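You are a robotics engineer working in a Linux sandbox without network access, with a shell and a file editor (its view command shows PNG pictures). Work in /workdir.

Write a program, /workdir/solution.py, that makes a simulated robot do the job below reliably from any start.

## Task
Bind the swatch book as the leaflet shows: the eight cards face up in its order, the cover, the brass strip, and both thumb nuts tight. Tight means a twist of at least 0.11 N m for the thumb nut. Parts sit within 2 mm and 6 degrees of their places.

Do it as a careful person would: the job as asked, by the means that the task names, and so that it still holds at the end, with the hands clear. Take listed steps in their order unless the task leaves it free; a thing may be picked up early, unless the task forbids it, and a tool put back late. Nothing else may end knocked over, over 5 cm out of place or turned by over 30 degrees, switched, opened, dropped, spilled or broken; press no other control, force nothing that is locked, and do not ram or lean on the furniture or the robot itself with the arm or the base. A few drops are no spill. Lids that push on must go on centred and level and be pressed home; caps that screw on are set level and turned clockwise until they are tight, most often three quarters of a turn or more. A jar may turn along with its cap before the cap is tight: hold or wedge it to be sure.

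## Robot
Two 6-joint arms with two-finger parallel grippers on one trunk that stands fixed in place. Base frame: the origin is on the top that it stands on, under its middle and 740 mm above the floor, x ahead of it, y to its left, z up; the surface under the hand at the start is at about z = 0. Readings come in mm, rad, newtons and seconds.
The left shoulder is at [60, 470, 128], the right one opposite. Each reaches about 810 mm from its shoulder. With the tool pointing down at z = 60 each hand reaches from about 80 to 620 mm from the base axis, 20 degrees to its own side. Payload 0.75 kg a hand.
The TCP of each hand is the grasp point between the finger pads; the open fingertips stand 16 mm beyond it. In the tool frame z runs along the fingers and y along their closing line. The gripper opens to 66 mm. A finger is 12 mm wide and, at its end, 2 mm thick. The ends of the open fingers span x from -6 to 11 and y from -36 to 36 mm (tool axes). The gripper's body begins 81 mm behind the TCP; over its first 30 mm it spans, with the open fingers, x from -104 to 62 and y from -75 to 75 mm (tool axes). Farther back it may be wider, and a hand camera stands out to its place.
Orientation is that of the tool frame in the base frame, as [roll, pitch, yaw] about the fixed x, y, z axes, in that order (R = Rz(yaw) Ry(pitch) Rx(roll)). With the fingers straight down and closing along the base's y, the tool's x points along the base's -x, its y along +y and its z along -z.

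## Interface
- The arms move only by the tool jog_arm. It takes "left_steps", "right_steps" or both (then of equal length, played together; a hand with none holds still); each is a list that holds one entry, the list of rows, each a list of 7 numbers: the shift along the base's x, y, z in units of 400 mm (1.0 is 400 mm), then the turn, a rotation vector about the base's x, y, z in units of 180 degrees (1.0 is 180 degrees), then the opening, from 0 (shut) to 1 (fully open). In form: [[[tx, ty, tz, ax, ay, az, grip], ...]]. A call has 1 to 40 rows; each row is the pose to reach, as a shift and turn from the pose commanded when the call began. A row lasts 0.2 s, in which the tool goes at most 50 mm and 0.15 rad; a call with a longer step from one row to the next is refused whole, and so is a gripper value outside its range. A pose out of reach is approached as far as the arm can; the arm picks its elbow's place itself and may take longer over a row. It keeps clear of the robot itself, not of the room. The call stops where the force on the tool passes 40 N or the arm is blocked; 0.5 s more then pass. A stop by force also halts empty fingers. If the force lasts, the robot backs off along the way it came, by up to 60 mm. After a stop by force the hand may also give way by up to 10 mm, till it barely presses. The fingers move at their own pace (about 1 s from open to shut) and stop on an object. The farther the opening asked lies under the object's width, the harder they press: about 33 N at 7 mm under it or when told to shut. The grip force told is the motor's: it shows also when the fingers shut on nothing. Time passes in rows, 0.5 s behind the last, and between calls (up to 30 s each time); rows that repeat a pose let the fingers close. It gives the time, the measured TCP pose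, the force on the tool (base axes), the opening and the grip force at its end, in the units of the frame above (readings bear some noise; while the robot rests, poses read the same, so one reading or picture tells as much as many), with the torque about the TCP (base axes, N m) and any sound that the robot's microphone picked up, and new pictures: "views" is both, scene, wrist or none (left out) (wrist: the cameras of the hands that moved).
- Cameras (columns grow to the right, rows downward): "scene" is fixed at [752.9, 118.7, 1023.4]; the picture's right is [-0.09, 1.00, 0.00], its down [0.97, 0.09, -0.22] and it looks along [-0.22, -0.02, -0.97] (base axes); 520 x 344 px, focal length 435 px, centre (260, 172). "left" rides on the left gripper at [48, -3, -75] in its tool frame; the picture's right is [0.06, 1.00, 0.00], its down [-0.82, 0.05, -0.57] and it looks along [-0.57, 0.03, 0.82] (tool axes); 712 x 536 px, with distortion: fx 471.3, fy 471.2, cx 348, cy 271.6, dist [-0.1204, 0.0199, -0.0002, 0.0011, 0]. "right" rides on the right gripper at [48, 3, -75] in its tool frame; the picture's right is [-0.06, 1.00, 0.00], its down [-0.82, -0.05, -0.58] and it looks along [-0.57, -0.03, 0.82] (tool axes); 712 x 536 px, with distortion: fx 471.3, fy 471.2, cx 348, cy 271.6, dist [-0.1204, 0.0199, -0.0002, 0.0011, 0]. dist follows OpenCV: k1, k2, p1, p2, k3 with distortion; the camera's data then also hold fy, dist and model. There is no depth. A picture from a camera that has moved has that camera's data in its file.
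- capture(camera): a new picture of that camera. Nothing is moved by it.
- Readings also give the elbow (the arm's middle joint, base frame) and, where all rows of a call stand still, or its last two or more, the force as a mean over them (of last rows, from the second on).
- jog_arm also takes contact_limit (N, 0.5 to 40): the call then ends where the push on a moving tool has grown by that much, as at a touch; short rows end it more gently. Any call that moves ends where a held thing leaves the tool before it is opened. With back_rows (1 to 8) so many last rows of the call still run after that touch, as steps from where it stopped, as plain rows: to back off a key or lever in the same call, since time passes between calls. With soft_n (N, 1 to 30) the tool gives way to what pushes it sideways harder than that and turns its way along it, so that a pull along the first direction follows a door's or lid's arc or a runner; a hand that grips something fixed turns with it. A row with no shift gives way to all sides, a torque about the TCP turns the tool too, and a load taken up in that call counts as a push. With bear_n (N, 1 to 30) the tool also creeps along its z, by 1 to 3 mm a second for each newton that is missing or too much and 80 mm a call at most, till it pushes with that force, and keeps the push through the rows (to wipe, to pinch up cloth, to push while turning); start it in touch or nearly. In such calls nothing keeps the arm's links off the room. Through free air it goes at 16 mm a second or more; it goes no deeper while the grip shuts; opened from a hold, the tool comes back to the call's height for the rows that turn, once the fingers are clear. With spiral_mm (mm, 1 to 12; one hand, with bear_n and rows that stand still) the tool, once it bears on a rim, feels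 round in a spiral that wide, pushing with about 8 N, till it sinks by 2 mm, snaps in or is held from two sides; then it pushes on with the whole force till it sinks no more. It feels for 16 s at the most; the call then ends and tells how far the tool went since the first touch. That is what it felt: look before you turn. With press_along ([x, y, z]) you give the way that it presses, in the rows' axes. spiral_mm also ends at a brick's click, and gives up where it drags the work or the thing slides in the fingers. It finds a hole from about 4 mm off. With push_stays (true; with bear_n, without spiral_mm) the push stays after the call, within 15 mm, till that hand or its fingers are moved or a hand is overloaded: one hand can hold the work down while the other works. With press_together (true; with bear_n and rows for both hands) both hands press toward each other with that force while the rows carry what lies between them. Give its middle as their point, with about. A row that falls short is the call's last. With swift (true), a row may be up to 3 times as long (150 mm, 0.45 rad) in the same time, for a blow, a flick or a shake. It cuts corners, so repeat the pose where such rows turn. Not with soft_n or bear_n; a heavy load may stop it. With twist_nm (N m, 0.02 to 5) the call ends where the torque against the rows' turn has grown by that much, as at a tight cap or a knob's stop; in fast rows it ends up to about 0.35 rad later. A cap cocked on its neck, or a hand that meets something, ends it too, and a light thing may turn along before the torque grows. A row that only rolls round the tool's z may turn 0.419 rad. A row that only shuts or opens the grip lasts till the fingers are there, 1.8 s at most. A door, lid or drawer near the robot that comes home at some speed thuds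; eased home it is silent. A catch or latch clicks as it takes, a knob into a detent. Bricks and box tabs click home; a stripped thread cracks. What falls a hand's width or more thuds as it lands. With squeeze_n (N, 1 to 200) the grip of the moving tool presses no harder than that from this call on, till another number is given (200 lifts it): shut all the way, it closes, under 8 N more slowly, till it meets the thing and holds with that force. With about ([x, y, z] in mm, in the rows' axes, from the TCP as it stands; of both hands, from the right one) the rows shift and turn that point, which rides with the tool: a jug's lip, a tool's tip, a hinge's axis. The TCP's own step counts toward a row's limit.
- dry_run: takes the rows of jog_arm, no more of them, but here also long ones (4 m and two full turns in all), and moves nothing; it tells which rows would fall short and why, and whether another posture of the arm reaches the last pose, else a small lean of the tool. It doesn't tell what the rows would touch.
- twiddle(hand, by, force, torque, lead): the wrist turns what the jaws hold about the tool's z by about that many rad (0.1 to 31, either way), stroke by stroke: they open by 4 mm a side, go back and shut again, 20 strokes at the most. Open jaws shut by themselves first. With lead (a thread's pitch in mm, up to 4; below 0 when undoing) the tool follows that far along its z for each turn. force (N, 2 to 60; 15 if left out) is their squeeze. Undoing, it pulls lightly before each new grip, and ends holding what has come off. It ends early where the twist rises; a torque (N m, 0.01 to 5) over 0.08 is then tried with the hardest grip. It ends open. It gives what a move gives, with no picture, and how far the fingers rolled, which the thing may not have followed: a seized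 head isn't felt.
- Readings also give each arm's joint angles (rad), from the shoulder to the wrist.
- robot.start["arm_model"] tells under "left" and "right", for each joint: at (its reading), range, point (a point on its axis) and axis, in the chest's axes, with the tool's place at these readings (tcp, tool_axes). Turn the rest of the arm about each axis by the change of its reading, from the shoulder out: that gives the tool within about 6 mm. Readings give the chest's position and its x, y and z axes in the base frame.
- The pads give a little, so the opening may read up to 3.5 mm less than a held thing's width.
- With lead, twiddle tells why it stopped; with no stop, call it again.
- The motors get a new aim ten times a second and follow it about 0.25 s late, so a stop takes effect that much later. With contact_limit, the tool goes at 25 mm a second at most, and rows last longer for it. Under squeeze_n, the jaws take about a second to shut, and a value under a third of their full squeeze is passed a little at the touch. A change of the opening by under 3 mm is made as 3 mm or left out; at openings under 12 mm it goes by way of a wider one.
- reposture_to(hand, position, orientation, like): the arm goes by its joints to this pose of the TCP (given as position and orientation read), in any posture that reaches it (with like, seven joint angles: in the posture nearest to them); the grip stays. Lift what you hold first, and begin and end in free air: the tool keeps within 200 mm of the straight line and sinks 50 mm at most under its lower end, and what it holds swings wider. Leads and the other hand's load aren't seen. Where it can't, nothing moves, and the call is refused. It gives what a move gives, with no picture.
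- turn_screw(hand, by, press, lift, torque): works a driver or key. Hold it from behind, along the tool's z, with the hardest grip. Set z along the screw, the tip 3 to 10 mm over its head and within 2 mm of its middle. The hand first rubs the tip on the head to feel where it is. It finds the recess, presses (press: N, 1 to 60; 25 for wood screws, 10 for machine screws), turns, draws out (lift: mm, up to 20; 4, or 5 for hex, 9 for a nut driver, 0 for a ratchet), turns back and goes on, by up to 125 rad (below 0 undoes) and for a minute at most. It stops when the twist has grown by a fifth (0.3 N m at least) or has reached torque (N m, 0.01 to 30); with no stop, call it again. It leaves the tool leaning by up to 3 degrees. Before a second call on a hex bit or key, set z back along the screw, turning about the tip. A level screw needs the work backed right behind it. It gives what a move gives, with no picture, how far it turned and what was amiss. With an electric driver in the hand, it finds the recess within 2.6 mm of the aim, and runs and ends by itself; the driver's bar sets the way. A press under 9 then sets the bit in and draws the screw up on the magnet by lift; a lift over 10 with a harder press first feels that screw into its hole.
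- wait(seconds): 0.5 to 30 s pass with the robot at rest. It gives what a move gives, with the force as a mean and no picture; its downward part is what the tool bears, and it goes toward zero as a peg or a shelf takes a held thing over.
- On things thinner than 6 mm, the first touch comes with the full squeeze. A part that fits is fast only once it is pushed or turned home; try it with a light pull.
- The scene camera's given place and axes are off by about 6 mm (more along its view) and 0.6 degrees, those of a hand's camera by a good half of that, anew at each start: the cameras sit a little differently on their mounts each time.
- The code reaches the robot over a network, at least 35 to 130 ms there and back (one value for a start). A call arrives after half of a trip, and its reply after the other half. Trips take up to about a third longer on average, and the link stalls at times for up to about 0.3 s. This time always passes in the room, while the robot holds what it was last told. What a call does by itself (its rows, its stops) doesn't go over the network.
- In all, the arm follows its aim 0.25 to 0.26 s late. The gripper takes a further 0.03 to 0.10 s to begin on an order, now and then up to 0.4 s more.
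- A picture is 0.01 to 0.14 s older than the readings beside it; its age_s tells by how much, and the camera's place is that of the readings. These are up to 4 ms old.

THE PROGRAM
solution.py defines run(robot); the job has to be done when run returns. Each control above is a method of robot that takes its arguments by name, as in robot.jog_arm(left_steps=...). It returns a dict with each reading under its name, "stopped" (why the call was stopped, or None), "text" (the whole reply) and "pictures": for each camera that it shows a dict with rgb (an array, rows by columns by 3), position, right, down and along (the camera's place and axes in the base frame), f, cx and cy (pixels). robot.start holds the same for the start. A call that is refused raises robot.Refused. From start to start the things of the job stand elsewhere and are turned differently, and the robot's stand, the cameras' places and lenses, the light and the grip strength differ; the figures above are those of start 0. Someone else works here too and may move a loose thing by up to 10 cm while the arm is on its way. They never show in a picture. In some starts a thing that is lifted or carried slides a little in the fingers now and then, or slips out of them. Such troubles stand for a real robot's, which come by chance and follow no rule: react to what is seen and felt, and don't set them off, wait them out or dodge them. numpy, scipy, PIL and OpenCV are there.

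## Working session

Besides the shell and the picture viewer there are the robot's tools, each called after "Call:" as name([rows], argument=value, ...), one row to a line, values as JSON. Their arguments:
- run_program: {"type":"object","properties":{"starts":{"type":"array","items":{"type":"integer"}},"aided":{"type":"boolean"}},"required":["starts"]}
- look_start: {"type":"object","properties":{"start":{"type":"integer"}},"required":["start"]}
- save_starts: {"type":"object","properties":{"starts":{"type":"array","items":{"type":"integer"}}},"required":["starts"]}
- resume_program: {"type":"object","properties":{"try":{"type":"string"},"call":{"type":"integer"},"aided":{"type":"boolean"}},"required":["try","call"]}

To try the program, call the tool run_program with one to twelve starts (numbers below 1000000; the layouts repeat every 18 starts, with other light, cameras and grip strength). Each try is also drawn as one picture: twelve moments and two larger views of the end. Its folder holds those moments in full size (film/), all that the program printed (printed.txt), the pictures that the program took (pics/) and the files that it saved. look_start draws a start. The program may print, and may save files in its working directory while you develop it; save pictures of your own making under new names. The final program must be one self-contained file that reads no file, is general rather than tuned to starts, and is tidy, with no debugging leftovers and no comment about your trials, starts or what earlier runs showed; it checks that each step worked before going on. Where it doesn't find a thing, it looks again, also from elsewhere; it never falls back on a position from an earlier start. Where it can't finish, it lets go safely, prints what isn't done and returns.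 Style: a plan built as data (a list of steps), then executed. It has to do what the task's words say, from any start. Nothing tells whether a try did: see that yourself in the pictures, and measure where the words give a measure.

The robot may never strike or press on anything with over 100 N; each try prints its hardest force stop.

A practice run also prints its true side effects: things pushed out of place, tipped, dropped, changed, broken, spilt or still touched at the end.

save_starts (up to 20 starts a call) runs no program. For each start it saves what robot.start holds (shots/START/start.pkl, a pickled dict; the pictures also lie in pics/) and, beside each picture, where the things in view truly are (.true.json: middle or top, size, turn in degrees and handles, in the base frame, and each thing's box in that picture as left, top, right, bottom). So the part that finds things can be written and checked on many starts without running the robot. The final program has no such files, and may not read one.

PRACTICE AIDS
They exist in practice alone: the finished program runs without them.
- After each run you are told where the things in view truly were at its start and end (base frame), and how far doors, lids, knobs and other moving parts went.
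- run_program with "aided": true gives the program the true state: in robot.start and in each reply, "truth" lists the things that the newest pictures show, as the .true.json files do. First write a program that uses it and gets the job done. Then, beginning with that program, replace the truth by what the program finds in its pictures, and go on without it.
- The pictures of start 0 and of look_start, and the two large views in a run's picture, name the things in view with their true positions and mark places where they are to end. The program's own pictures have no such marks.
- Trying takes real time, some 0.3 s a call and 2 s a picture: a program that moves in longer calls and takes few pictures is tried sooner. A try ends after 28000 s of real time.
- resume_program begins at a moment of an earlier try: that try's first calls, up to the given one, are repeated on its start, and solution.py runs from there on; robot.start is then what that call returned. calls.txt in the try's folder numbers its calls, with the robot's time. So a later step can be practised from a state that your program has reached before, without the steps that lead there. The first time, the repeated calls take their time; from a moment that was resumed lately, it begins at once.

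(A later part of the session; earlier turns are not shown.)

```bash
cd /workdir/dev; cat p2_*.py p3_*.py
```

```text
# ---------------------------------------------------------------------------
# Pictures, and fitting edge models to them
# ---------------------------------------------------------------------------

class View:
    """One picture with its lens and its camera's pose."""

    def __init__(self, picture):
        self.rgb = cv2.GaussianBlur(np.asarray(picture["rgb"], np.float32), (0, 0), 0.6)
        self.size = np.array(self.rgb.shape[1::-1])
        self.focal = np.array([picture["f"], picture.get("fy", picture["f"])], float)
        self.centre = np.array([picture["cx"], picture["cy"]], float) - 0.5
        self.distortion = np.asarray(picture.get("dist", np.zeros(5)), float)
        self.pose = framed([picture["right"], picture["down"], picture["along"]], picture["position"])
        self.blocked = np.zeros(self.rgb.shape[:2], np.uint8)

    def project(self, points):
        """Pixels of points given in the camera's frame."""
        depth = np.maximum(points[..., 2], 1.0)
        x, y = np.clip(points[..., 0] / depth, -3, 3), np.clip(points[..., 1] / depth, -3, 3)
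        k1, k2, p1, p2, k3 = self.distortion
        r2 = x * x + y * y
        radial = 1 + r2 * (k1 + r2 * (k2 + r2 * k3))
        u = x * radial + 2 * p1 * x * y + p2 * (r2 + 2 * x * x)
        v = y * radial + p1 * (r2 + 2 * y * y) + 2 * p2 * x * y
        return np.stack([u, v], -1) * self.focal + self.centre

    def pixels(self, points):
        """Pixels of points given in the frame that the camera's pose is given in."""
        return self.project(carry(inverse(self.pose), points))

    def colours(self, pixels):
        flat = pixels.reshape(len(pixels), -1, 2).astype(np.float32)
        found = cv2.remap(self.rgb, flat[..., 0], flat[..., 1], cv2.INTER_LINEAR, borderMode=cv2.BORDER_REPLICATE)
        return found.reshape(*pixels.shape[:-1], 3)

    def shows(self, pixels, border=5):
        inside = np.all((pixels >= border) & (pixels <= self.size - 1 - border), -1)
        index = np.clip(np.rint(pixels), 0, self.size - 1).astype(int)
        return inside & (self.blocked[index[..., 1], index[..., 0]] == 0)


@dataclass
class Edges:
    """Short pieces of edge: where they are, and what colour step is expected across them."""
    point: np.ndarray
    half: np.ndarray        # half of the piece, along the edge
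    out: np.ndarray         # across the edge, from the inner colour to the outer
    contrast: np.ndarray    # log of inner over outer colour
    kind: np.ndarray
    depth: np.ndarray       # height of the side face under the edge

    def __add__(self, other):
        return Edges(*(np.concatenate(pair) for pair in zip(vars(self).values(), vars(other).values())))

    def __getitem__(self, chosen):
        return Edges(*(field[chosen] for field in vars(self).values()))

    def __len__(self):
        return len(self.point)

    def at(self, pose):
        axes = pose[:3, :3].T
        return Edges(carry(pose, self.point), self.half @ axes, self.out @ axes, self.contrast, self.kind, self.depth)


# A step between known colours; a rim that shows against anything; a thin bright line;
# the rim of a block, of use only where its side is hidden; the rim of a hole.
STEP, RIM, LINE, BLOCK, HOLE = range(5)


def contrast_of(inner, outer):
    return np.log(np.asarray(inner, float) + 10) - np.log(np.asarray(outer, float) + 10)


def path(corners, contrast=(0, 0, 0), kind=STEP, depth=0.0, piece=6.0, margin=1.0, up=(0, 0, 1)):
    """Edges along a polyline that has the inner colour on its left, seen from above."""
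    corners = np.asarray(corners, float)
    points, halves, outs = [], [], []
    for start, end in zip(corners, corners[1:]):
        length = norm(end - start)
        along = (end - start) / length
        count = max(1, round((length - 2 * margin) / piece))
        size = (length - 2 * margin) / count
        points += [start + along * (margin + size * (i + 0.5)) for i in range(count)]
        halves += [along * size * 0.45] * count
        outs += [np.cross(along, up)] * count
    count = len(points)
    return Edges(np.array(points), np.array(halves), np.array(outs), np.tile(np.asarray(contrast, float), (count, 1)),
                 np.full(count, kind), np.full(count, float(depth)))


def rectangle(xs, ys, z, contrast, **style):
    (x0, x1), (y0, y1) = sorted(xs), sorted(ys)
    return path([(x0, y0, z), (x1, y0, z), (x1, y1, z), (x0, y1, z), (x0, y0, z)], contrast, **style)


def circle(x, y, z, radius, contrast, count=12, **style):
    angles = np.linspace(0, 2 * math.pi, count + 1)
    reach = radius / math.cos(math.pi / count) ** 0.67
    corners = np.column_stack([x + reach * np.cos(angles), y + reach * np.sin(angles), np.full(count + 1, z)])
    return path(corners, contrast, piece=99.0, margin=0.0, **style)


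def behind_boxes(points, eye, boxes):
    """Which points are hidden from the eye by boxes, each given as (pose of its middle, half sizes)."""
    hidden = np.zeros(len(points), bool)
    for pose, half in boxes:
        back = inverse(pose)
        start = carry(back, eye)
        ray = carry(back, points) - start
        ray[np.abs(ray) < 1e-9] = 1e-9
        first, second = (-np.asarray(half) - start) / ray, (np.asarray(half) - start) / ray
        enter, leave = np.minimum(first, second).max(1), np.maximum(first, second).min(1)
        hidden |= (enter < leave) & (leave > 0) & ((1 - enter) * np.linalg.norm(ray, axis=1) > 1.5)
    return hidden


def visible_edges(view, edges, pose, boxes):
    """The pieces that the camera sees when the model has this pose in the camera's frame."""
    eye = inverse(pose)[:3, 3]
    facing = np.sum(edges.out * (eye - edges.point), 1) > 0
    edges = edges[~(facing & (edges.kind == BLOCK)) & ~(~facing & (edges.kind == HOLE))]
    facing = np.sum(edges.out * (eye - edges.point), 1) > 0
    edges.point = edges.point - np.outer(edges.depth * facing, (0, 0, 1))
    sight = edges.point - eye
    plane = np.cross(sight, edges.half)
    across = np.abs(np.sum(plane * edges.out, 1)) / np.linalg.norm(plane, axis=1) / np.linalg.norm(sight, axis=1)
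    seen = (edges.kind != LINE) | (across * view.focal[0] > 1.2)
    for end in (edges.point - edges.half, edges.point + edges.half):
        local = carry(pose, end)
        seen &= (local[:, 2] > 15) & view.shows(view.project(local))
        seen &= ~behind_boxes(end, eye, boxes)
    return edges[seen]


def edge_evidence(view, edges, pose, reach):
    """Searches across each piece. Gives its pixel, its normal, and per pixel of offset a score and a fine offset."""
    pixel = view.project(carry(pose, edges.point))
    along = view.project(carry(pose, edges.point + edges.half)) - pixel
    normal = np.column_stack([along[:, 1], -along[:, 0]])
    normal /= np.maximum(np.linalg.norm(normal, axis=1, keepdims=True), 1e-9)
    outward = view.project(carry(pose, edges.point + edges.out)) - pixel
    normal *= np.where(np.sum(normal * outward, 1) < 0, -1, 1)[:, None]

    pad = 6
    offsets = np.arange(-reach - pad, reach + pad + 1)
    across = pixel[:, None] + offsets[None, :, None] * normal[:, None]
    profile = view.colours(across[:, :, None] + np.linspace(-1, 1, 7)[:, None] * along[:, None, None]).mean(2)

    def near(by):
        return profile[:, pad - 1 + by:profile.shape[1] - pad + 1 + by]

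    inner, outer = (near(-2) + near(-3)) / 2, (near(2) + near(3)) / 2
    step = np.log(inner + 10) - np.log(outer + 10)
    step -= 0.4 * step.mean(2, keepdims=True)
    wanted = edges.contrast - 0.4 * edges.contrast.mean(1, keepdims=True)
    size, wanted_size = np.linalg.norm(step, axis=2), np.linalg.norm(wanted, axis=1)[:, None]
    likeness = np.sum(step * wanted[:, None], 2) / np.maximum(size * wanted_size, 1e-6)
    score = ramp(likeness, 0.45, 0.8) * ramp(size, 0.05, np.clip(0.3 * wanted_size, 0.12, 0.3))
    score = np.where((edges.kind == RIM)[:, None], np.maximum(score, 0.5 * ramp(size, 0.08, 0.3)), score)
    strength = np.linalg.norm(near(-1) - near(1), axis=2)

    lines = edges.kind == LINE
    if lines.any():
        left, right = (near(-4) + near(-5))[lines] / 2, (near(4) + near(5))[lines] / 2
        level = (left + right).mean(2) / 2 + 10
        ridge = ((near(-1) + 2 * near(0) + near(1))[lines].mean(2) / 4 + 10) / level - 1
        even = np.abs(left - right).max(2) / level
        teal = np.log((left + right)[..., 1] + 20) - np.log((left + right)[..., 0] + 20)
        score[lines] = (0.6 * ramp(ridge - even / 3, 0.008, 0.028) * ramp(ridge, 0.25, 0.15)
                        * ramp(even, 0.16, 0.08) * ramp(teal, 0.05, 0.11))
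        strength[lines] = ridge

    before, middle, after = strength[:, :-2], strength[:, 1:-1], strength[:, 2:]
    peak = (middle > before) & (middle >= after)
    fine = np.clip(0.5 * (before - after) / np.minimum(before - 2 * middle + after, -1e-9), -0.5, 0.5)
    score = score[:, 1:-1] * peak * view.shows(across[:, pad:-pad], 3)
    return pixel, normal, score, offsets[pad:-pad] + fine


def sensitivity(view, points, normal, pose, pivot):
    """Pixels that each piece moves across itself per unit of turn and shift in the pivot's frame."""
    local = carry(inverse(pivot) @ pose, points)
    base = view.project(carry(pivot, local))
    units = [1e-4] * 3 + [1e-2] * 3
    moved = [view.project(carry(pivot @ twist(np.eye(6)[i] * units[i]), local)) for i in range(6)]
    return np.column_stack([np.sum((moved[i] - base) * normal, 1) / units[i] for i in range(6)])


def best_step(score, slopes, sigma, reach, offset):
    """The small motion that lays most pieces on edges: a random search that narrows."""
    chance = np.random.default_rng(1)
    rows = np.arange(len(score))[None] * (score.shape[1] + 2)
    pixels = np.sqrt(np.mean((slopes * sigma) ** 2, 0))
    blur = max(2.0, reach / 9)
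    steps = chance.normal(size=(4000, 6)) * sigma * chance.uniform(0.2, 1.3, (4000, 1))
    while True:
        kernel = np.exp(-0.5 * (np.arange(-round(2.5 * blur), round(2.5 * blur) + 1) / blur) ** 2)
        wide = cv2.filter2D(score.astype(np.float32), -1, kernel[None].astype(np.float32), borderType=cv2.BORDER_CONSTANT)
        wide = np.minimum(wide, score.max(1, keepdims=True))
        wide = np.pad(wide - wide.mean(1, keepdims=True), ((0, 0), (1, 1))).astype(np.float32).ravel()
        index = np.clip(np.rint(steps @ slopes.T) + reach + 1, 0, 2 * reach + 2).astype(np.int32)
        merit = wide[index + rows].sum(1) - 0.3 * np.sum(((steps + offset) / sigma) ** 2, 1)
        best = steps[np.argsort(-merit)[:60]]
        if blur < 1.6:
            return best[0]
        scatter = np.minimum(0.5 * sigma, 0.7 * blur / np.maximum(pixels, 1e-9) * sigma)
        information = slopes.T @ slopes / len(slopes) / (0.6 * blur) ** 2 + np.diag(1 / (0.4 * sigma) ** 2)
        loose = chance.normal(size=(720, 6)) @ inverse(np.linalg.cholesky(information))
        tight = chance.normal(size=(720, 6)) * scatter
        steps = np.concatenate([best, np.tile(best, (12, 1)) + loose, np.tile(best, (12, 1)) + tight])
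        blur *= 0.75


@dataclass
class Fit:
    pose: np.ndarray        # of the model, in the camera's frame
    covariance: np.ndarray  # of turn and shift in the pivot's frame
    found: float            # pieces that lie on an edge
    share: float            # their share of the pieces in view
    merit: float = -math.inf    # for comparing fits: clear edges count for it, missing ones against it
    edges: Edges = None
    weight: np.ndarray = None

    @property
    def good(self):
        return self.share > 0.65 and self.found >= 14


def fit_edges(view, edges, guess, pivot, sigma, boxes=(), reach=40):
    """Lays a model on the picture. The guess is off by about sigma, in the pivot's frame (both in the camera's)."""
    pose, covariance = guess, np.diag(sigma ** 2)
    searches = [size for size in (reach, reach // 2) if size > 8]
    for size in searches + [6, 4, 3, 3]:
        seen = visible_edges(view, edges, pose, boxes)
        if len(seen) < 6:
            return Fit(guess, np.diag(sigma ** 2), 0.0, 0.0)
        _, normal, score, offsets = edge_evidence(view, seen, pose, size)
        slopes = sensitivity(view, seen.point, normal, pose, pivot)
        moved = untwist(inverse(pivot) @ pose @ inverse(guess) @ pivot)
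        if size in searches:
            step = best_step(score, slopes, sigma, size, moved)
        else:
            choice = np.argmax(score * np.exp(-0.5 * (offsets / (0.6 * size)) ** 2), 1)
            rows = np.arange(len(seen))
            miss, trust = offsets[rows, choice], score[rows, choice]
            step = np.zeros(6)
            for limit in (1.2 * size, 0.8 * size, 0.6 * size):
                weight = trust * np.clip(1 - ((miss - slopes @ step) / limit) ** 2, 0, 1) ** 2
                covariance = inverse((slopes.T * weight) @ slopes + np.diag(1 / sigma ** 2))
                step = covariance @ ((slopes.T * weight) @ miss - moved / sigma ** 2)
        pose = pivot @ twist(step) @ inverse(pivot) @ pose
    found = float(np.sum(weight > 0.15))
    return Fit(pose, covariance, found, found / len(seen), weight.sum() - 0.3 * len(seen), seen, weight)


# ---------------------------------------------------------------------------
# The kit. The board's frame lies on the table under its middle, x across it
# from the jig to the rails. A part's frame lies in the middle of its upper
# face; on a plate x runs along it and y toward its holes.
# ---------------------------------------------------------------------------

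MAT, WOOD, TABLE, WHITE, DARK = (79, 99, 104), (180, 152, 115), (143, 116, 93), (240, 242, 248), (25, 30, 32)
BROWN, BRASS, SHINY_BRASS = (116, 94, 83), (139, 117, 47), (190, 160, 65)
RUBBER, DULL = (45, 47, 55), (75, 80, 60)
CARD_COLOURS = {"black": (56, 63, 73), "purple": (118, 79, 207), "blue": (68, 106, 242), "green": (55, 164, 100),
                "yellow": (252, 233, 70), "orange": (249, 153, 72), "red": (214, 72, 76), "pink": (250, 153, 214)}
LEAFLET_ORDER = ["black", "purple", "blue", "green", "yellow", "orange", "red", "pink", "cover", "strip"]

MAT_HALF, MAT_Z, REST_Z = (150.86, 315.9), 9.4, 17.0
BOARD_HALF = (155.0, 320.0)
JIG = shift(-75, 0, REST_Z) @ turn("z", 90)
CARD_RESTS = [shift(x, side * y, REST_Z) for x in (-80, 80) for side in (-1, 1) for y in (188, 275)]
HOLE_X, HOLE_Y, POST_HEIGHT, THREAD_START, PITCH = 40.0, 18.0, 38.4, 32.6, 0.8
NUT_SIZE, NUT_MIDDLE = (20.0, 20.0, 13.0), shift(z=-4.5)
NUT_DRUMS = [(9.85, 0.0, -9.0), (6.0, -9.0, -13.0)]     # head and collar: radius, top, bottom
LEAFLET_SIZE, LEAFLET_SLOPE = (297.0, 420.0), 63.2
LABEL, SWATCH, TITLE = ((-58.2, 58.2), (-21.2, 5.2)), ((22.2, 53.3), (-16.9, 0.75)), ((-40.2, 40.2), (-20.2, 2.1))


def board_model():
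    """The edges that are fixed to the board, and the boxes that stand on it."""
    wood = contrast_of(WOOD, MAT)
    edges = rectangle((-MAT_HALF[0], MAT_HALF[0]), (-MAT_HALF[1], MAT_HALF[1]), MAT_Z - 0.3, -wood, piece=10.0)
    for x in np.arange(-138.78, 148, 20):
        edges += path([(x, -312, MAT_Z), (x, 312, MAT_Z)], kind=LINE, piece=12.0)
    for y in np.arange(-303.84, 313, 20):
        edges += path([(-147, y, MAT_Z), (147, y, MAT_Z)], kind=LINE, piece=12.0)
    boxes = []
    for side in (-1, 1):
        for end in (-1, 1):
            corner = [(29.5, 45.1), (38.9, 45.1), (38.9, 77.0), (8.2, 77.0), (8.2, 67.5)]
            corner = [(JIG[0, 3] + side * x, end * y, 14.8) for x, y in corner][::side * end]
            edges += path(corner, wood, kind=BLOCK, piece=4.0, margin=1.5)
            boxes.append((shift(JIG[0, 3] + side * 34, end * 61, 12), (5, 16, 3)))
            boxes.append((shift(JIG[0, 3] + side * 23.5, end * 72, 12), (15.5, 5, 3)))
        edges += rectangle((3.5, 124.7), (side * 21.1, side * 28.9), REST_Z, wood, kind=BLOCK, piece=5.0, margin=1.5)
        boxes.append((shift(64, side * 25, 13), (61, 4, 4)))
        for rest in CARD_RESTS:
            edges += rectangle((side * 26, side * 34), (-20, 20), 0, wood, kind=BLOCK, piece=5.0, margin=1.5).at(rest)
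            boxes.append((rest @ shift(side * 30, 0, -4), (4, 20, 4)))
    return edges, boxes


def post_edges(eye, above):
    """The outlines of the back's two posts from a height upward, as they look from a point of the back's frame."""
    pieces = []
    for x in (-HOLE_X, HOLE_X):
        sight = np.array([x, HOLE_Y, POST_HEIGHT]) - eye
        away, slant = math.atan2(sight[1], sight[0]), norm(sight[:2]) / abs(sight[2])
        for side in (-1, 1):
            out = np.array([math.cos(away + side * math.pi / 2), math.sin(away + side * math.pi / 2), 0])
            for z in np.arange(POST_HEIGHT - 4, above + 1, -max(2.0, 1 / max(slant, 0.01))):
                pieces.append(((x, HOLE_Y, z) + out * (2.5 if z > POST_HEIGHT - 11.5 else 2.2), (0, 0, 0.9), out))
        for angle in np.radians(np.arange(-80, 81, 20)):
            out = np.array([math.cos(away + angle), math.sin(away + angle), 0])
            radius, z = (1.3, POST_HEIGHT) if 3 * slant * math.cos(angle) > 1.2 else (2.5, POST_HEIGHT - 3)
            pieces.append(((x, HOLE_Y, z) + out * radius, np.cross((0, 0, 0.3), out), out))
    count = len(pieces)
    return Edges(*map(np.array, zip(*pieces)), np.tile(contrast_of(BRASS, MAT), (count, 1)), np.full(count, RIM), np.zeros(count))


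@dataclass(eq=False)
class Part:
    name: str
    size: tuple
    colour: tuple
    edges: Edges
    pose: np.ndarray = None     # on the board, where it was last seen
    seat: np.ndarray = None     # on the back, once it has been put there
    misses: int = 0             # grips that did not get it, since it was last moved
    tight: bool = False

    @property
    def is_nut(self):
        return self.size == NUT_SIZE

    def box(self, pose=None):
        pose = self.pose if pose is None else pose
        if self.is_nut and toppled(pose) > 10:
            return shift(*(pose @ NUT_MIDDLE)[:3, 3]), np.full(3, 10.0)
        return pose @ shift(z=-self.size[2] / 2), np.array(self.size) / 2

    def underside(self, step=15.0):
        """The points on which it may come to rest."""
        if self.is_nut:
            return np.array([(radius * math.cos(angle), radius * math.sin(angle), z) for radius, *ends in NUT_DRUMS
                             for z in ends for angle in np.arange(12) * math.pi / 6])
        sides = [np.linspace(1.5 - size / 2, size / 2 - 1.5, 1 + math.ceil(size / step)) for size in self.size[:2]]
        return np.array(list(itertools.product(*sides, [-self.size[2]])))

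    def resting(self, place, boxes):
        """The pose in which it lies lowest on the boxes, face up, at about this place."""
        level = shift(*place[:2, 3])
        if self.is_nut:
            return raised(level, heights(carry(level, grid(4, 4, 4).reshape(-1, 3)), boxes).max() + self.size[2])
        level, points = level @ turn("z", heading(place)), self.underside(4.0)
        plane = linprog((0, 0, 1), -np.column_stack([points[:, :2], np.ones(len(points))]),
                        -heights(carry(level, points), boxes), bounds=[(-1, 1), (-1, 1), (None, None)]).x
        pitch, roll = np.degrees(np.arctan(plane[:2]))
        return raised(level, plane[2]) @ turn("x", roll) @ turn("y", -pitch) @ shift(z=self.size[2])

    def tipped(self, ground, toward, by):
        """The pose of a nut that rests on a point of the ground, tipped toward a heading by so many degrees."""
        way = turn("z", toward) @ turn("y", by) @ inverse(NUT_MIDDLE)
        return shift(*ground) @ raised(way, -carry(way, self.underside())[:, 2].min())


def plate(name):
    colour = CARD_COLOURS.get(name, BRASS if name == "strip" else BROWN)
    size = {"back": (134, 58, 8.0), "cover": (130, 54, 4.0), "strip": (130, 16, 4.0)}.get(name, (130, 54, 2.4))
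    edges = rectangle((-size[0] / 2, size[0] / 2), (-size[1] / 2, size[1] / 2), 0, contrast_of(colour, MAT),
                      kind=RIM, depth=size[2], piece=5.0)
    printed = contrast_of(WHITE, colour)
    if name == "cover":
        edges += rectangle(*TITLE, 0, printed, piece=4.0)
    if name in CARD_COLOURS:
        edges += rectangle(*LABEL, 0, printed, piece=4.0) + rectangle(*SWATCH, 0, -printed, piece=4.0, margin=3.0)
    if name not in ("black", "back"):
        for x in (-HOLE_X, HOLE_X):
            edges += circle(x, 0 if name == "strip" else HOLE_Y, 0, 3.2, contrast_of(DARK, colour), kind=HOLE)
    return Part(name, size, colour, edges)


def nut_hole(kind):
    return circle(0, 0, 0, 2.85, contrast_of((40, 30, 15), BRASS), count=16, kind=kind)


def nut_rim(z, radius, count=32):
    return circle(0, 0, z, radius, contrast_of(SHINY_BRASS, DULL), count=count, kind=RIM)


def thumb_nut(name):
    return Part(name, NUT_SIZE, BRASS, nut_rim(0, 9.27) + nut_hole(RIM))


def nut_outline(eye):
    """All edges of a nut that are seen from a point of its own frame."""
    sight = eye / norm(eye)
    edges = nut_rim(0, 9.27) + nut_rim(-9, 9.4) + nut_rim(-13, 5.7, 20)
    if abs(sight[2]) > 0.25:
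        edges += nut_hole(STEP).at(shift(z=-NUT_SIZE[2] * (sight[2] < 0)))
    if abs(sight[2]) < 0.9:
        for side, (radius, *ends) in itertools.product((-1, 1), NUT_DRUMS):
            out = np.cross(sight, (0, 0, side)) / norm(sight[:2])
            edges += path([out * radius + (0, 0, z) for z in ends], contrast_of(SHINY_BRASS, DULL), kind=RIM, piece=2.0,
                          up=np.cross(out, (0, 0, -1)))
    rays = edges.point[:, None] + np.arange(0.5, 20, 0.5)[:, None] * sight
    radii, z = np.linalg.norm(rays[..., :2], axis=-1), rays[..., 2]
    return edges[~np.any([(radii < radius - 0.3) & (z < top) & (z > bottom) for radius, top, bottom in NUT_DRUMS], (0, 2))]


# ---------------------------------------------------------------------------
# The hand, in the tool's frame
# ---------------------------------------------------------------------------

FULL_OPENING = 66.0
TIP_CORNERS = np.array([(7.2, 0, 16.25), (-1.9, 0, 16.25)])
MOUNTS = {"left": twist(np.r_[np.radians([-28.072, -26.445, 83.608]), 47.986, -2.845, -74.185]),
          "right": twist(np.r_[np.radians([-26.834, -28.531, 90.198]), 48.028, 2.871, -74.510])}


def on_finger(points, side, width):
    """Points given outward from a pad, on the finger of that side."""
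    return (np.asarray(points, float) + (0, width / 2, 0)) * (1, side, 1)


def finger_edges(width):
    lines = [(TIP_CORNERS, (0.12, 0.88), 6, (0, -1, 0)),
             ([TIP_CORNERS[1], (-20.17, 5.09, -33.6)], (0.03, 1.05), 24, (0, -1, 0)),
             ([(8.07, 1.81, 16.25), (15.95, 19.52, -23.6)], (0.03, 0.8), 16, (1, 0, 0))]
    pieces = []
    for side in (-1, 1):
        for ends, (first, last), count, out in lines:
            start, end = on_finger(ends, side, width)
            places = np.linspace(first, last, 2 * count + 1)[1::2]
            rows = [(end - start) * (last - first) / count * 0.45, np.multiply(out, (1, side, 1)),
                    contrast_of(RUBBER, (100, 110, 115))]
            pieces.append(Edges(start + np.outer(places, end - start), *(np.tile(row, (count, 1)) for row in rows),
                                np.full(count, RIM), np.zeros(count)))
    return sum(pieces[1:], pieces[0])


def finger_mask(view, mount, width):
    hull = [(8, 0, 16.5), (-2, 0, 16.5), (-22, 5, -36), (-22, 40, -50), (16, 19.5, -23.6), (20, 60, -40), (8.5, 2, 16.5)]
    mask = np.zeros_like(view.blocked)
    for side in (-1, 1):
        pixels = view.project(carry(inverse(mount), on_finger(hull, side, width)))
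        cv2.fillConvexPoly(mask, cv2.convexHull(pixels.astype(np.int32)), 1)
    return cv2.dilate(mask, np.ones((7, 7), np.uint8))


def hand_balls(*widths):
    """Balls that cover the hand with its fingers at these openings."""
    finger = np.array([(x, y, 16.25 - 50 * up, 0.5 + 5 * up) for up in (0, 0.1, 0.25, 0.5, 0.8, 1.1, 1.5)
                       for x in np.linspace(-1.9 - 18 * up, 7.2 + 10 * up, 3) for y in (5 * up, 1.8 + 22 * up)])
    fingers = [np.column_stack([on_finger(finger[:, :3], side, width), finger[:, 3]]) for side in (-1, 1) for width in widths]
    rail = [(x, y, -86, 20) for x in (-12, 12) for y in np.linspace(-60, 60, 7)]
    block = [(x, y, z, 27) for x, z in ((-95, -112), (-75, -122)) for y in (-12, 12)]
    return np.vstack(fingers + rail + block + [(52, 0, -83, 18), (35, 0, -85, 12), (-12, 0, -115, 38), (-10, 0, -155, 42)])


def balls_at(pose, balls):
    return np.column_stack([carry(pose, balls[:, :3]), balls[:, 3]])
```

```bash
cd /workdir/dev; cat p4_*.py p5_*.py p6_*.py
```

```text
# ---------------------------------------------------------------------------
# Arms
# ---------------------------------------------------------------------------

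JOINTS = [0, 1, 3, 4, 5, 6]
DOWN = turn("y", 180)


class Chain:
    """The kinematics of one arm, in the base frame."""

    def __init__(self, model, chest):
        self.home = np.array(model["at"], float)[JOINTS]
        self.limits = np.array(model["range"], float)[JOINTS]
        self.points = carry(chest, np.array(model["point"], float)[JOINTS])
        axes = np.array(model["axis"], float)[JOINTS] @ chest[:3, :3].T
        self.axes = axes / np.linalg.norm(axes, axis=1, keepdims=True)
        self.tool = chest @ framed(model["tool_axes"], model["tcp"])
        self.wrist = carry(inverse(self.tool), self.points[4])
        self.length = norm(self.points[2] - self.points[1]) + norm(self.points[4] - self.points[2])

    def links(self, joints):
        """The tool's pose, and each joint's axis and point."""
        pose, axes, points = np.eye(4), [], []
        spins = Rotation.from_rotvec(self.axes * (joints - self.home)[:, None]).as_matrix()
        for axis, point, spin in zip(self.axes, self.points, spins):
            axes.append(pose[:3, :3] @ axis)
            points.append(carry(pose, point))
            pose = pose @ frame(spin, point - spin @ point)
        return pose @ self.tool, np.array(axes), np.array(points)

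    def forward(self, joints):
        return self.links(joints)[0]

    def jacobian(self, joints):
        pose, axes, points = self.links(joints)
        return pose, np.vstack([axes.T, np.cross(axes, pose[:3, 3] - points).T])

    def rough(self, goal):
        """A posture with the elbow up and the hand down that faces the goal."""
        joints = np.array([0.0, 0.3, 1.0, 0.0, 1.7, 0.0])
        _, axes, points = self.links(joints)
        now, wanted = points[4] - points[1], carry(goal, (0, 0, -200)) - points[1]
        joints[0] = np.angle(complex(*wanted[:2]) / complex(*now[:2])) * np.sign(axes[0][2])
        pose, axes, _ = self.links(joints)
        joints[5] = np.angle(complex(*goal[:2, 1]) / complex(*pose[:2, 1])) * np.sign(axes[5][2])
        return joints

    def solve(self, goal, near):
        """Joint angles for a pose, starting from the given ones; None where it is out of reach."""
        joints, scale = np.array(near, float), np.array([200.0] * 3 + [1.0] * 3)
        for _ in range(60):
            pose, jacobian = self.jacobian(joints)
            miss, jacobian = gap(pose, goal) * scale, jacobian * scale[:, None]
            if norm(miss) < 0.005:
                return joints
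            step = np.linalg.solve(jacobian.T @ jacobian + np.eye(6) * min(norm(miss), 20.0) ** 2, jacobian.T @ miss)
            joints = np.clip(joints + step * min(1.0, 0.4 / max(norm(step), 1e-9)), *self.limits.T)
        return None


class Setback(Exception):
    """A step did not work; it may be tried again."""


class Arm:
    """One arm in the board's frame. It learns from its camera by how much its readings are off."""

    # Doubts about where the arm stands, about the zeros of its joints, and about where its fingers sit.
    PRIOR = np.concatenate([spread(1.0, 10), np.radians([2, 3, 3, 4, 4, 4]), spread(0.5, 1.0)])
    SLACK = np.array([4.5, 11.0, 6.0, 3.0, 2.0, 3.0]) * 1e-3

    def __init__(self, robot, hand):
        start = robot.start
        self.robot, self.hand, self.board = robot, hand, np.eye(4)
        chest = framed(start["chest axes"], start["chest position"])
        self.chain = Chain(start["arm_model"][hand], chest)
        self.errors, self.covariance, self.sightings = np.zeros(18), np.diag(self.PRIOR ** 2), []
        self.opening, self.lag = FULL_OPENING, np.zeros(6)
        self.held, self.grip = None, None       # a part, and its pose in the hand
        self.note(start)
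        self.aim = self.chain.forward(self.joints)      # the commanded pose; the hand hangs somewhat under it
        fingers = fit_edges(View(start["pictures"][hand]), finger_edges(self.width), inverse(MOUNTS[hand]), np.eye(4),
                            spread(0.35, 4), reach=60)
        self.mount = inverse(fingers.pose)

    def note(self, reply):
        spin = Rotation.from_euler("xyz", reply[f"{self.hand}_orientation"]).as_matrix()
        coarse = np.array(reply[f"{self.hand}_joint angles"], float)[JOINTS]
        fine = self.chain.solve(frame(spin, reply[f"{self.hand}_position"]), coarse)
        self.joints = fine if fine is not None and norm(fine - coarse) < 0.03 else coarse
        self.width = float(reply[f"{self.hand}_width"])
        return reply

    # Where the hand truly is

    def place_board(self, board):
        moved = inverse(board) @ self.board
        if norm(untwist(moved) / spread(0.4, 1.5)) > 1:
            self.board = board
            self.sightings = [(joints, moved @ seen, noise) for joints, seen, noise in self.sightings]

    @property
    def stand(self):
        shoulder = shift(*self.chain.points[1])
        return inverse(self.board) @ shoulder @ twist(self.errors[:6]) @ inverse(shoulder)

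    @property
    def pose(self):
        return self.pose_at(self.joints)

    def pose_at(self, joints):
        return self.stand @ self.chain.forward(joints + self.errors[6:12]) @ twist(self.errors[12:])

    def joints_for(self, pose, near=None):
        goal = inverse(self.stand) @ pose @ inverse(twist(self.errors[12:]))
        near = self.chain.rough(goal) if near is None else near + self.errors[6:12]
        joints = self.chain.solve(goal, near)
        return None if joints is None else joints - self.errors[6:12]

    @property
    def shoulder(self):
        return carry(self.stand, self.chain.points[1])

    def stretch(self, pose):
        """The share of its full length that the arm needs for this pose."""
        return norm(carry(pose, self.chain.wrist) - self.shoulder) / self.chain.length

    def link_balls(self, joints):
        """Balls that cover the arm. The upper arm runs to a corner behind the elbow."""
        _, axes, points = self.chain.links(joints + self.errors[6:12])
        corner = points[2] + 0.2 * np.cross(points[2] - points[1], axes[1])
        links = [np.linspace((*points[1], 20), (*corner, 20), 16), np.linspace((*points[2], 45), (*points[4], 45), 9)]
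        return balls_at(self.stand, np.vstack(links))

    def slopes(self, joints):
        """How each of the errors moves the hand, in its own frame."""
        pose, jacobian = self.chain.jacobian(joints + self.errors[6:12])
        standing = np.eye(6)
        standing[3:, :3] = np.cross(np.eye(3), pose[:3, 3] - self.chain.points[1]).T
        return np.hstack([np.kron(np.eye(2), pose[:3, :3].T) @ np.hstack([standing, jacobian]), np.eye(6)])

    def doubt(self):
        slopes = self.slopes(self.joints)
        return np.sqrt(np.diag(slopes @ self.covariance @ slopes.T))

    def learn(self, pose=None, covariance=None):
        """Fits the errors to the sightings of the hand; those from postures like the present one count most."""
        if pose is not None:
            self.sightings.append((self.joints, pose, covariance))
        nearest = sorted(((norm((joints - self.joints) * (1, 1, 1, 0.5, 0.5, 0.25)), joints, seen, noise)
                          for joints, seen, noise in self.sightings), key=lambda sighting: sighting[0])[:30]
        for _ in range(6):
            information, pull = np.diag(self.PRIOR ** -2), -self.errors / self.PRIOR ** 2
            for apart, joints, seen, noise in nearest:
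                weight = inverse(noise + np.diag(spread(0.08 + 0.5 * apart, 0.2 + 3 * apart) ** 2))
                miss, slopes = untwist(inverse(self.pose_at(joints)) @ seen), self.slopes(joints)
                weight = weight / (1 + miss @ weight @ miss / 12)
                information, pull = information + slopes.T @ weight @ slopes, pull + slopes.T @ weight @ miss
            self.covariance = inverse(information)
            step = self.covariance @ pull
            self.errors = self.errors + step
            if norm(step / self.PRIOR) < 0.01:
                break

    def view(self):
        view = View(self.robot.capture(camera=self.hand)["pictures"][self.hand])
        view.blocked = finger_mask(view, self.mount, self.width)
        view.pose = self.pose @ self.mount
        return view

    # Motion

    def jog(self, steps, **options):
        rows = [[*map(float, step[3:] / 400), *map(float, step[:3] / math.pi), self.opening / FULL_OPENING] for step in steps]
        reply = self.note(self.robot.jog_arm(**{f"{self.hand}_steps": [rows]}, **options))
        if reply["stopped"]:
            self.aim, self.lag = self.chain.forward(self.joints), np.zeros(6)
            raise Setback(f"the {self.hand} arm was stopped: {reply['stopped']}")
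        self.aim = displaced(self.aim, steps[-1])
        return reply

    def settle(self):
        """Makes sure that the commanded pose is the one on record. For free air only."""
        self.note(self.robot.reposture_to(hand=self.hand, position=self.aim[:3, 3].tolist(),
                                          orientation=Rotation.from_matrix(self.aim[:3, :3]).as_euler("xyz").tolist(),
                                          like=np.insert(self.joints, 2, 0.0).tolist()))

    def roll(self, angle, correction, torque=0.3, pace=0.38):
        """Turns the last joint, clockwise as the hand looks. Tells whether it met that torque and stopped.

        The shaking frees the other joints of their friction, so they follow the correction of the pose closely.
        """
        start, before = displaced(self.aim, np.kron(np.eye(2), self.stand[:3, :3].T) @ correction), self.pose
        angles = np.linspace(0, angle, 1 + math.ceil(abs(angle) / pace))
        self.lag = np.zeros(6)
        try:
            self.jog([gap(self.aim, start @ turn("z", math.degrees(angle))) for angle in angles], twist_nm=torque)
        except Setback as stop:
            if "torque" not in str(stop):
                raise
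            self.jog([gap(self.aim, start @ turn("z", heading(inverse(before) @ self.pose)))])
            return True
        return False

    def follow(self, postures, pace):
        """Moves through the postures at about pace mm a row. A joint that turns round first takes up its slack."""
        lag, last = self.lag, self.joints
        aims = [last + lag]
        for joints in postures:
            lead = np.clip(3 * (joints - last) + lag, -self.SLACK, self.SLACK) - lag
            lead = np.where(lead * (joints - last) > 0, lead, 0.0)
            if norm(lead) > 3e-3:
                aims.append(last + lag + lead)
            lag = lag + lead
            span = np.abs(joints - last) @ (600, 600, 450, 250, 250, 250)
            aims += list(np.linspace(last, joints, 1 + max(1, math.ceil(span / pace)))[1:] + lag)
            last = joints
        commanded = self.chain.solve(self.aim, aims[0])
        sag = np.zeros(6) if commanded is None else commanded - aims[0]
        poses = [self.chain.forward(aim + sag) for aim in aims]
        for first in range(0, len(poses) - 1, 16):
            self.jog([gap(poses[first], pose) for pose in poses[first + 1:first + 17]])
        self.lag = lag

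    def line(self, goal, pace=6.0):
        """Moves the hand straight to a pose."""
        start, postures = self.pose, [self.joints]
        whole = gap(start, goal)
        count = max(1, math.ceil(norm(whole[3:]) / 25), math.ceil(norm(whole[:3]) / 0.2))
        for share in np.arange(1, count + 1) / count:
            postures.append(self.reach(displaced(start, whole * share), postures[-1]))
        self.follow(postures[1:], pace)

    def reach(self, pose, near=None):
        joints = self.joints_for(pose, near)
        if joints is None:
            raise Setback(f"the {self.hand} arm cannot reach that far")
        return joints

    def above(self, joints, rise):
        """A posture with the hand that much higher, drawn in so that the arm stretches no farther."""
        pose = self.pose_at(joints)
        out = carry(pose, self.chain.wrist) - self.shoulder
        inward = out[:2] * max(0.0, rise * (out[2] + rise / 2)) / max(out[:2] @ out[:2], 400.0 ** 2)
        higher = self.joints_for(shift(*-inward, rise) @ pose, joints)
        return joints if higher is None else higher

    def carriage(self):
        """How the three big joints shift the wrist: as the readings count it, and truly."""
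        ways = []
        for joints in (self.joints, self.joints + self.errors[6:12]):
            _, axes, points = self.chain.links(joints)
            ways.append(np.cross(axes[:3], points[4] - points[:3]).T)
        return ways[0], self.stand[:3, :3] @ ways[1]

    def nudge(self, by):
        """Shifts the hand a little without turning a big joint round, which its slack would swallow."""
        read, true = self.carriage()
        turns = np.linalg.solve(true, by)
        turns = np.where(turns * self.lag[:3] < 0, 0.0, turns)
        step, count = np.r_[0, 0, 0, read @ turns], math.ceil(norm(by) / 1.5 + 0.01)
        self.jog([step * (row + 1) / count for row in range(count)])

    def come_down(self, goal, within):
        """Comes to a pose from above and aslant, so that each big joint arrives from one side only."""
        joints = self.reach(goal, self.joints)
        sinking = np.sign(self.reach(shift(z=-5) @ goal, joints) - joints)
        sinking[0] = 1.0 if joints[0] > self.joints[0] else -1.0
        _, axes, points = self.chain.links(joints + self.errors[6:12])
        ways = self.stand[:3, :3] @ np.cross(axes[:3], points[4] - points[:3]).T
        lead_in = -ways @ (sinking[:3] * (0.006, 0.010, 0.012))
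        self.line(shift(*2.2 * lead_in) @ goal)
        self.line(shift(*lead_in) @ goal, 3.0)
        self.lag[:3] = sinking[:3] * self.SLACK[:3]
        for _ in range(7):
            miss = goal[:3, 3] - self.pose[:3, 3]
            if norm(miss * (1, 1, 0.4)) < within or miss[2] > 1.5:
                break
            self.nudge(0.6 * miss)

    def sink(self, goal):
        """Lowers the hand to a pose in short steps that correct its course. It does not insist where it is held up."""
        allowed = self.pose[2, 3] - goal[2, 3] + 4
        while allowed > 0.5:
            miss = goal[:3, 3] - self.pose[:3, 3]
            if miss[2] > -0.7:
                break
            drop = min(-miss[2], 5.0, allowed)
            self.nudge((0.6 * miss[0], 0.6 * miss[1], -drop))
            allowed -= drop

    def rise(self, by, straight=22.0):
        """Lifts the hand straight out from between things, and then on."""
        top = raised(self.pose, min(by, straight))
        if self.joints_for(top, self.joints) is not None:
            self.line(top)
            by -= straight
        if by > 0:
            self.follow([self.above(self.joints, by)], 15.0)

    def wipe(self, by):
        """Moves the hand sideways while it bears down lightly."""
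        step, count = np.r_[0, 0, 0, self.stand[:3, :3].T @ by], math.ceil(norm(by) / 2.5)
        self.jog([step * max(row, 0) / count for row in range(-4, count + 1)], bear_n=2, press_along=[0, 0, -1])
        self.aim, self.lag = self.chain.forward(self.joints), np.zeros(6)

    def holds(self, part):
        return -4 < self.width - part.size[1] < 2

    def set_opening(self, opening, **options):
        self.opening = float(opening)
        return self.jog([np.zeros(6)] * 3, **options)


# ---------------------------------------------------------------------------
# Finding things in the scene camera's picture
# ---------------------------------------------------------------------------

PALETTE = [MAT, WOOD, TABLE, WHITE, BROWN, *CARD_COLOURS.values()]
SURROUNDINGS = (260, 440)


def inside(points, xs, ys):
    return (points[..., 0] > xs[0]) & (points[..., 0] < xs[1]) & (points[..., 1] > ys[0]) & (points[..., 1] < ys[1])


def yellowness(colours):
    return np.log(colours + 10) @ (0.5, 0.5, -1.0)


def best_place(points, maps, masks_of, angles):
    """Slides and turns masks over maps of these points. Gives the best product of the maps' scores, and its pose."""
    step, best = points[1, 0, 0] - points[0, 0, 0], (-np.inf, None)
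    for angle in angles:
        scores = 1.0
        for image, masks in zip(maps, masks_of(turn("z", -angle), step)):
            kernel = sum(weight * mask / mask.sum() for weight, mask in masks)
            scores = scores * cv2.filter2D(image.astype(np.float32), -1, kernel, borderType=cv2.BORDER_CONSTANT).clip(0)
        top = np.unravel_index(np.argmax(scores), scores.shape)
        if scores[top] > best[0]:
            best = float(scores[top]), shift(*points[top]) @ turn("z", angle)
    return best


def find_board(view):
    """The board's pose in the base frame, or None. Leaves the camera's pose in the board's frame."""
    def masks_of(back, step):
        local = carry(back, grid(440, 440, step))
        mat = within(local, MAT_HALF)
        return [[(1.0, mat), (-0.5, within(local, np.add(MAT_HALF, (20, 90))) & ~mat)]]

    points = grid(450, 750, 6, MAT_Z) + (450, 0, 0)
    colours = np.log(view.colours(view.pixels(points)) + 10)
    _, place = best_place(points, [ramp(colours[..., 1] - colours[..., 0], -0.05, 0.2)], masks_of, range(-45, 46, 3))
    edges, boxes = board_model()
    edges = edges[edges.kind != LINE] + plate("back").edges.at(JIG)
    guesses = [inverse(view.pose) @ place @ shift(z=-MAT_Z) @ turn("z", flip) for flip in (0, 180)]
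    fit = max((fit_edges(view, edges, guess, guess, spread((0.5, 0.5, 2), (8, 8, 10)), boxes, 16) for guess in guesses),
              key=lambda fit: fit.found)
    if fit.share < 0.4:
        return None
    board, view.pose = view.pose @ fit.pose, inverse(fit.pose)
    return shift(*board[:2, 3]) @ turn("z", heading(board))


def light_on_mat(view):
    """How much brighter than usual the picture shows the mat, colour by colour."""
    pixels = view.pixels(grid(*MAT_HALF, 8, MAT_Z))
    colours = view.colours(pixels)[view.shows(pixels)]
    logs = np.log(colours + 10) - np.log(np.add(MAT, 10))
    like = (np.ptp(logs, axis=1) < 0.2) & (np.abs(logs.mean(1)) < 0.55)
    return np.median(colours[like], 0) / MAT if like.sum() > 8 else np.ones(3)


def likeness(colours, light):
    """For each colour of the palette, how much these colours look like it rather than like the others."""
    seen = np.log(colours[..., None, :] / light + 10)
    known = np.log(np.minimum(PALETTE, 255 / light) + 10)
    lighter = seen.mean(-1) - known.mean(-1)
    seen, known = seen - seen.mean(-1, keepdims=True), known - known.mean(-1, keepdims=True)
    strength = np.clip(np.sum(seen * known, -1) / (np.sum(known ** 2, -1) + 1e-6), 0.75, 1.3)
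    odds = np.exp(-np.sum((seen - strength[..., None] * known) ** 2, -1) / 0.008 - lighter ** 2 / 0.08)
    return dict(zip(PALETTE, np.moveaxis(odds / (odds.sum(-1, keepdims=True) + 1e-7), -1, 0)))


def find_plate(view, part):
    """The pose of a plate that lies face up, supposing it as high as on its rests, or None."""
    half = np.array(part.size) / 2

    def masks_of(back, step):
        local = carry(back, grid(84, 84, step))
        face, ring = within(local, half), within(local, half, 9) & ~within(local, half)
        if part.name == "strip":
            return [[(1.0, face), (-1.0, ring)]]
        label = inside(local, *TITLE) if part.name == "cover" else inside(local, *LABEL) & ~inside(local, *SWATCH)
        return [[(1.0, face & ~label), (-0.3, ring)], [(1.0, label), (-0.5, face & ~label), (-0.5, ring)]]

    def maps(points):
        pixels = view.pixels(points)
        colours, free = view.colours(pixels), view.shows(pixels, 0)
        if part.name == "strip":
            return [ramp(yellowness(colours / light), 0.45, 0.75) * free]
        paleness = ramp((colours / light).min(-1), min(part.colour), min(WHITE))
        return [likeness(colours, light)[part.colour] * free, ramp(paleness, 0.15, 0.7)]

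    light, z = light_on_mat(view), REST_Z + part.size[2]
    points = grid(*SURROUNDINGS, 5, z)
    _, place = best_place(points, maps(points), masks_of, range(0, 360, 10))
    points = grid(90, 90, 2) + place[:3, 3]
    score, place = best_place(points, maps(points), masks_of, heading(place) + np.arange(-8, 9, 2))
    return place if score > 0.15 else None


def find_nuts(view):
    """Places of small brass things, supposing them on the mat, the likeliest first."""
    step = 1.5
    points = grid(*SURROUNDINGS, step, MAT_Z + 9)
    yellow = cv2.GaussianBlur(yellowness(view.colours(view.pixels(points))), (0, 0), 4 / step)
    around = [np.roll(yellow, np.rint(19 / step * np.array([math.cos(angle), math.sin(angle)])).astype(int), (0, 1))
              for angle in np.arange(12) * math.pi / 6]
    scores = (yellow - np.percentile(around, 80, axis=0)) * view.shows(view.pixels(points), 10)
    scores[~within(points, SURROUNDINGS, -20)] = 0
    places = []
    while scores.max() > 0.15 and len(places) < 6:
        top = points[np.unravel_index(np.argmax(scores), scores.shape)]
        places.append(shift(*top))
        scores[np.linalg.norm(points - top, axis=-1) < 18] = 0
    return places


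def find_leaflet(view):
    """The pose of the middle of the leaflet's lower edge, with y along that edge and x down the sheet, or None."""
    across, up, side = np.arange(-200, 201, 20.0), np.arange(-120, -10, 10.0), LEAFLET_SIZE[1] / 2
    paper = [(-8, y, 0) for y in across] + [(x, way * (side - 5), 0) for x in up for way in (-1, 1)]
    beside = [(8, y, 0) for y in across] + [(x, way * (side + 8), 0) for x in up for way in (-1, 1)]
    colours = np.log(view.rgb + 10)
    cool = colours[..., 2] - colours[..., 0]
    cool = ramp(cool, *np.percentile(cool, (15, 85))).astype(np.float32)
    offsets, best = grid(90, 300, 4).reshape(-1, 1, 3) + (-220, 0, 0), (0.2, None)
    for yaw in range(-15, 16, 3):
        slope = turn("z", yaw) @ turn("y", LEAFLET_SLOPE)
        pixels = view.pixels(carry(slope, paper + beside) + offsets).astype(np.float32)
        seen = cv2.remap(cool, pixels[..., 0], pixels[..., 1], cv2.INTER_LINEAR, borderMode=cv2.BORDER_REPLICATE)
        scores = np.mean(seen[:, :len(paper)] - seen[:, len(paper):], 1)
        if scores.max() > best[0]:
            best = scores.max(), shift(*offsets[np.argmax(scores), 0]) @ slope
    return best[1]


def block_out(view, boxes):
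    """Marks the parts of the picture that boxes take up, with a small margin."""
    signs = np.array(list(itertools.product((-1, 1), repeat=3)))
    for pose, half in boxes:
        corners = carry(inverse(view.pose) @ pose, signs * np.add(half, (3.5, 3.5, 0)))
        if corners[:, 2].min() > 20:
            cv2.fillConvexPoly(view.blocked, cv2.convexHull(view.project(corners).astype(np.int32)), 1)
```

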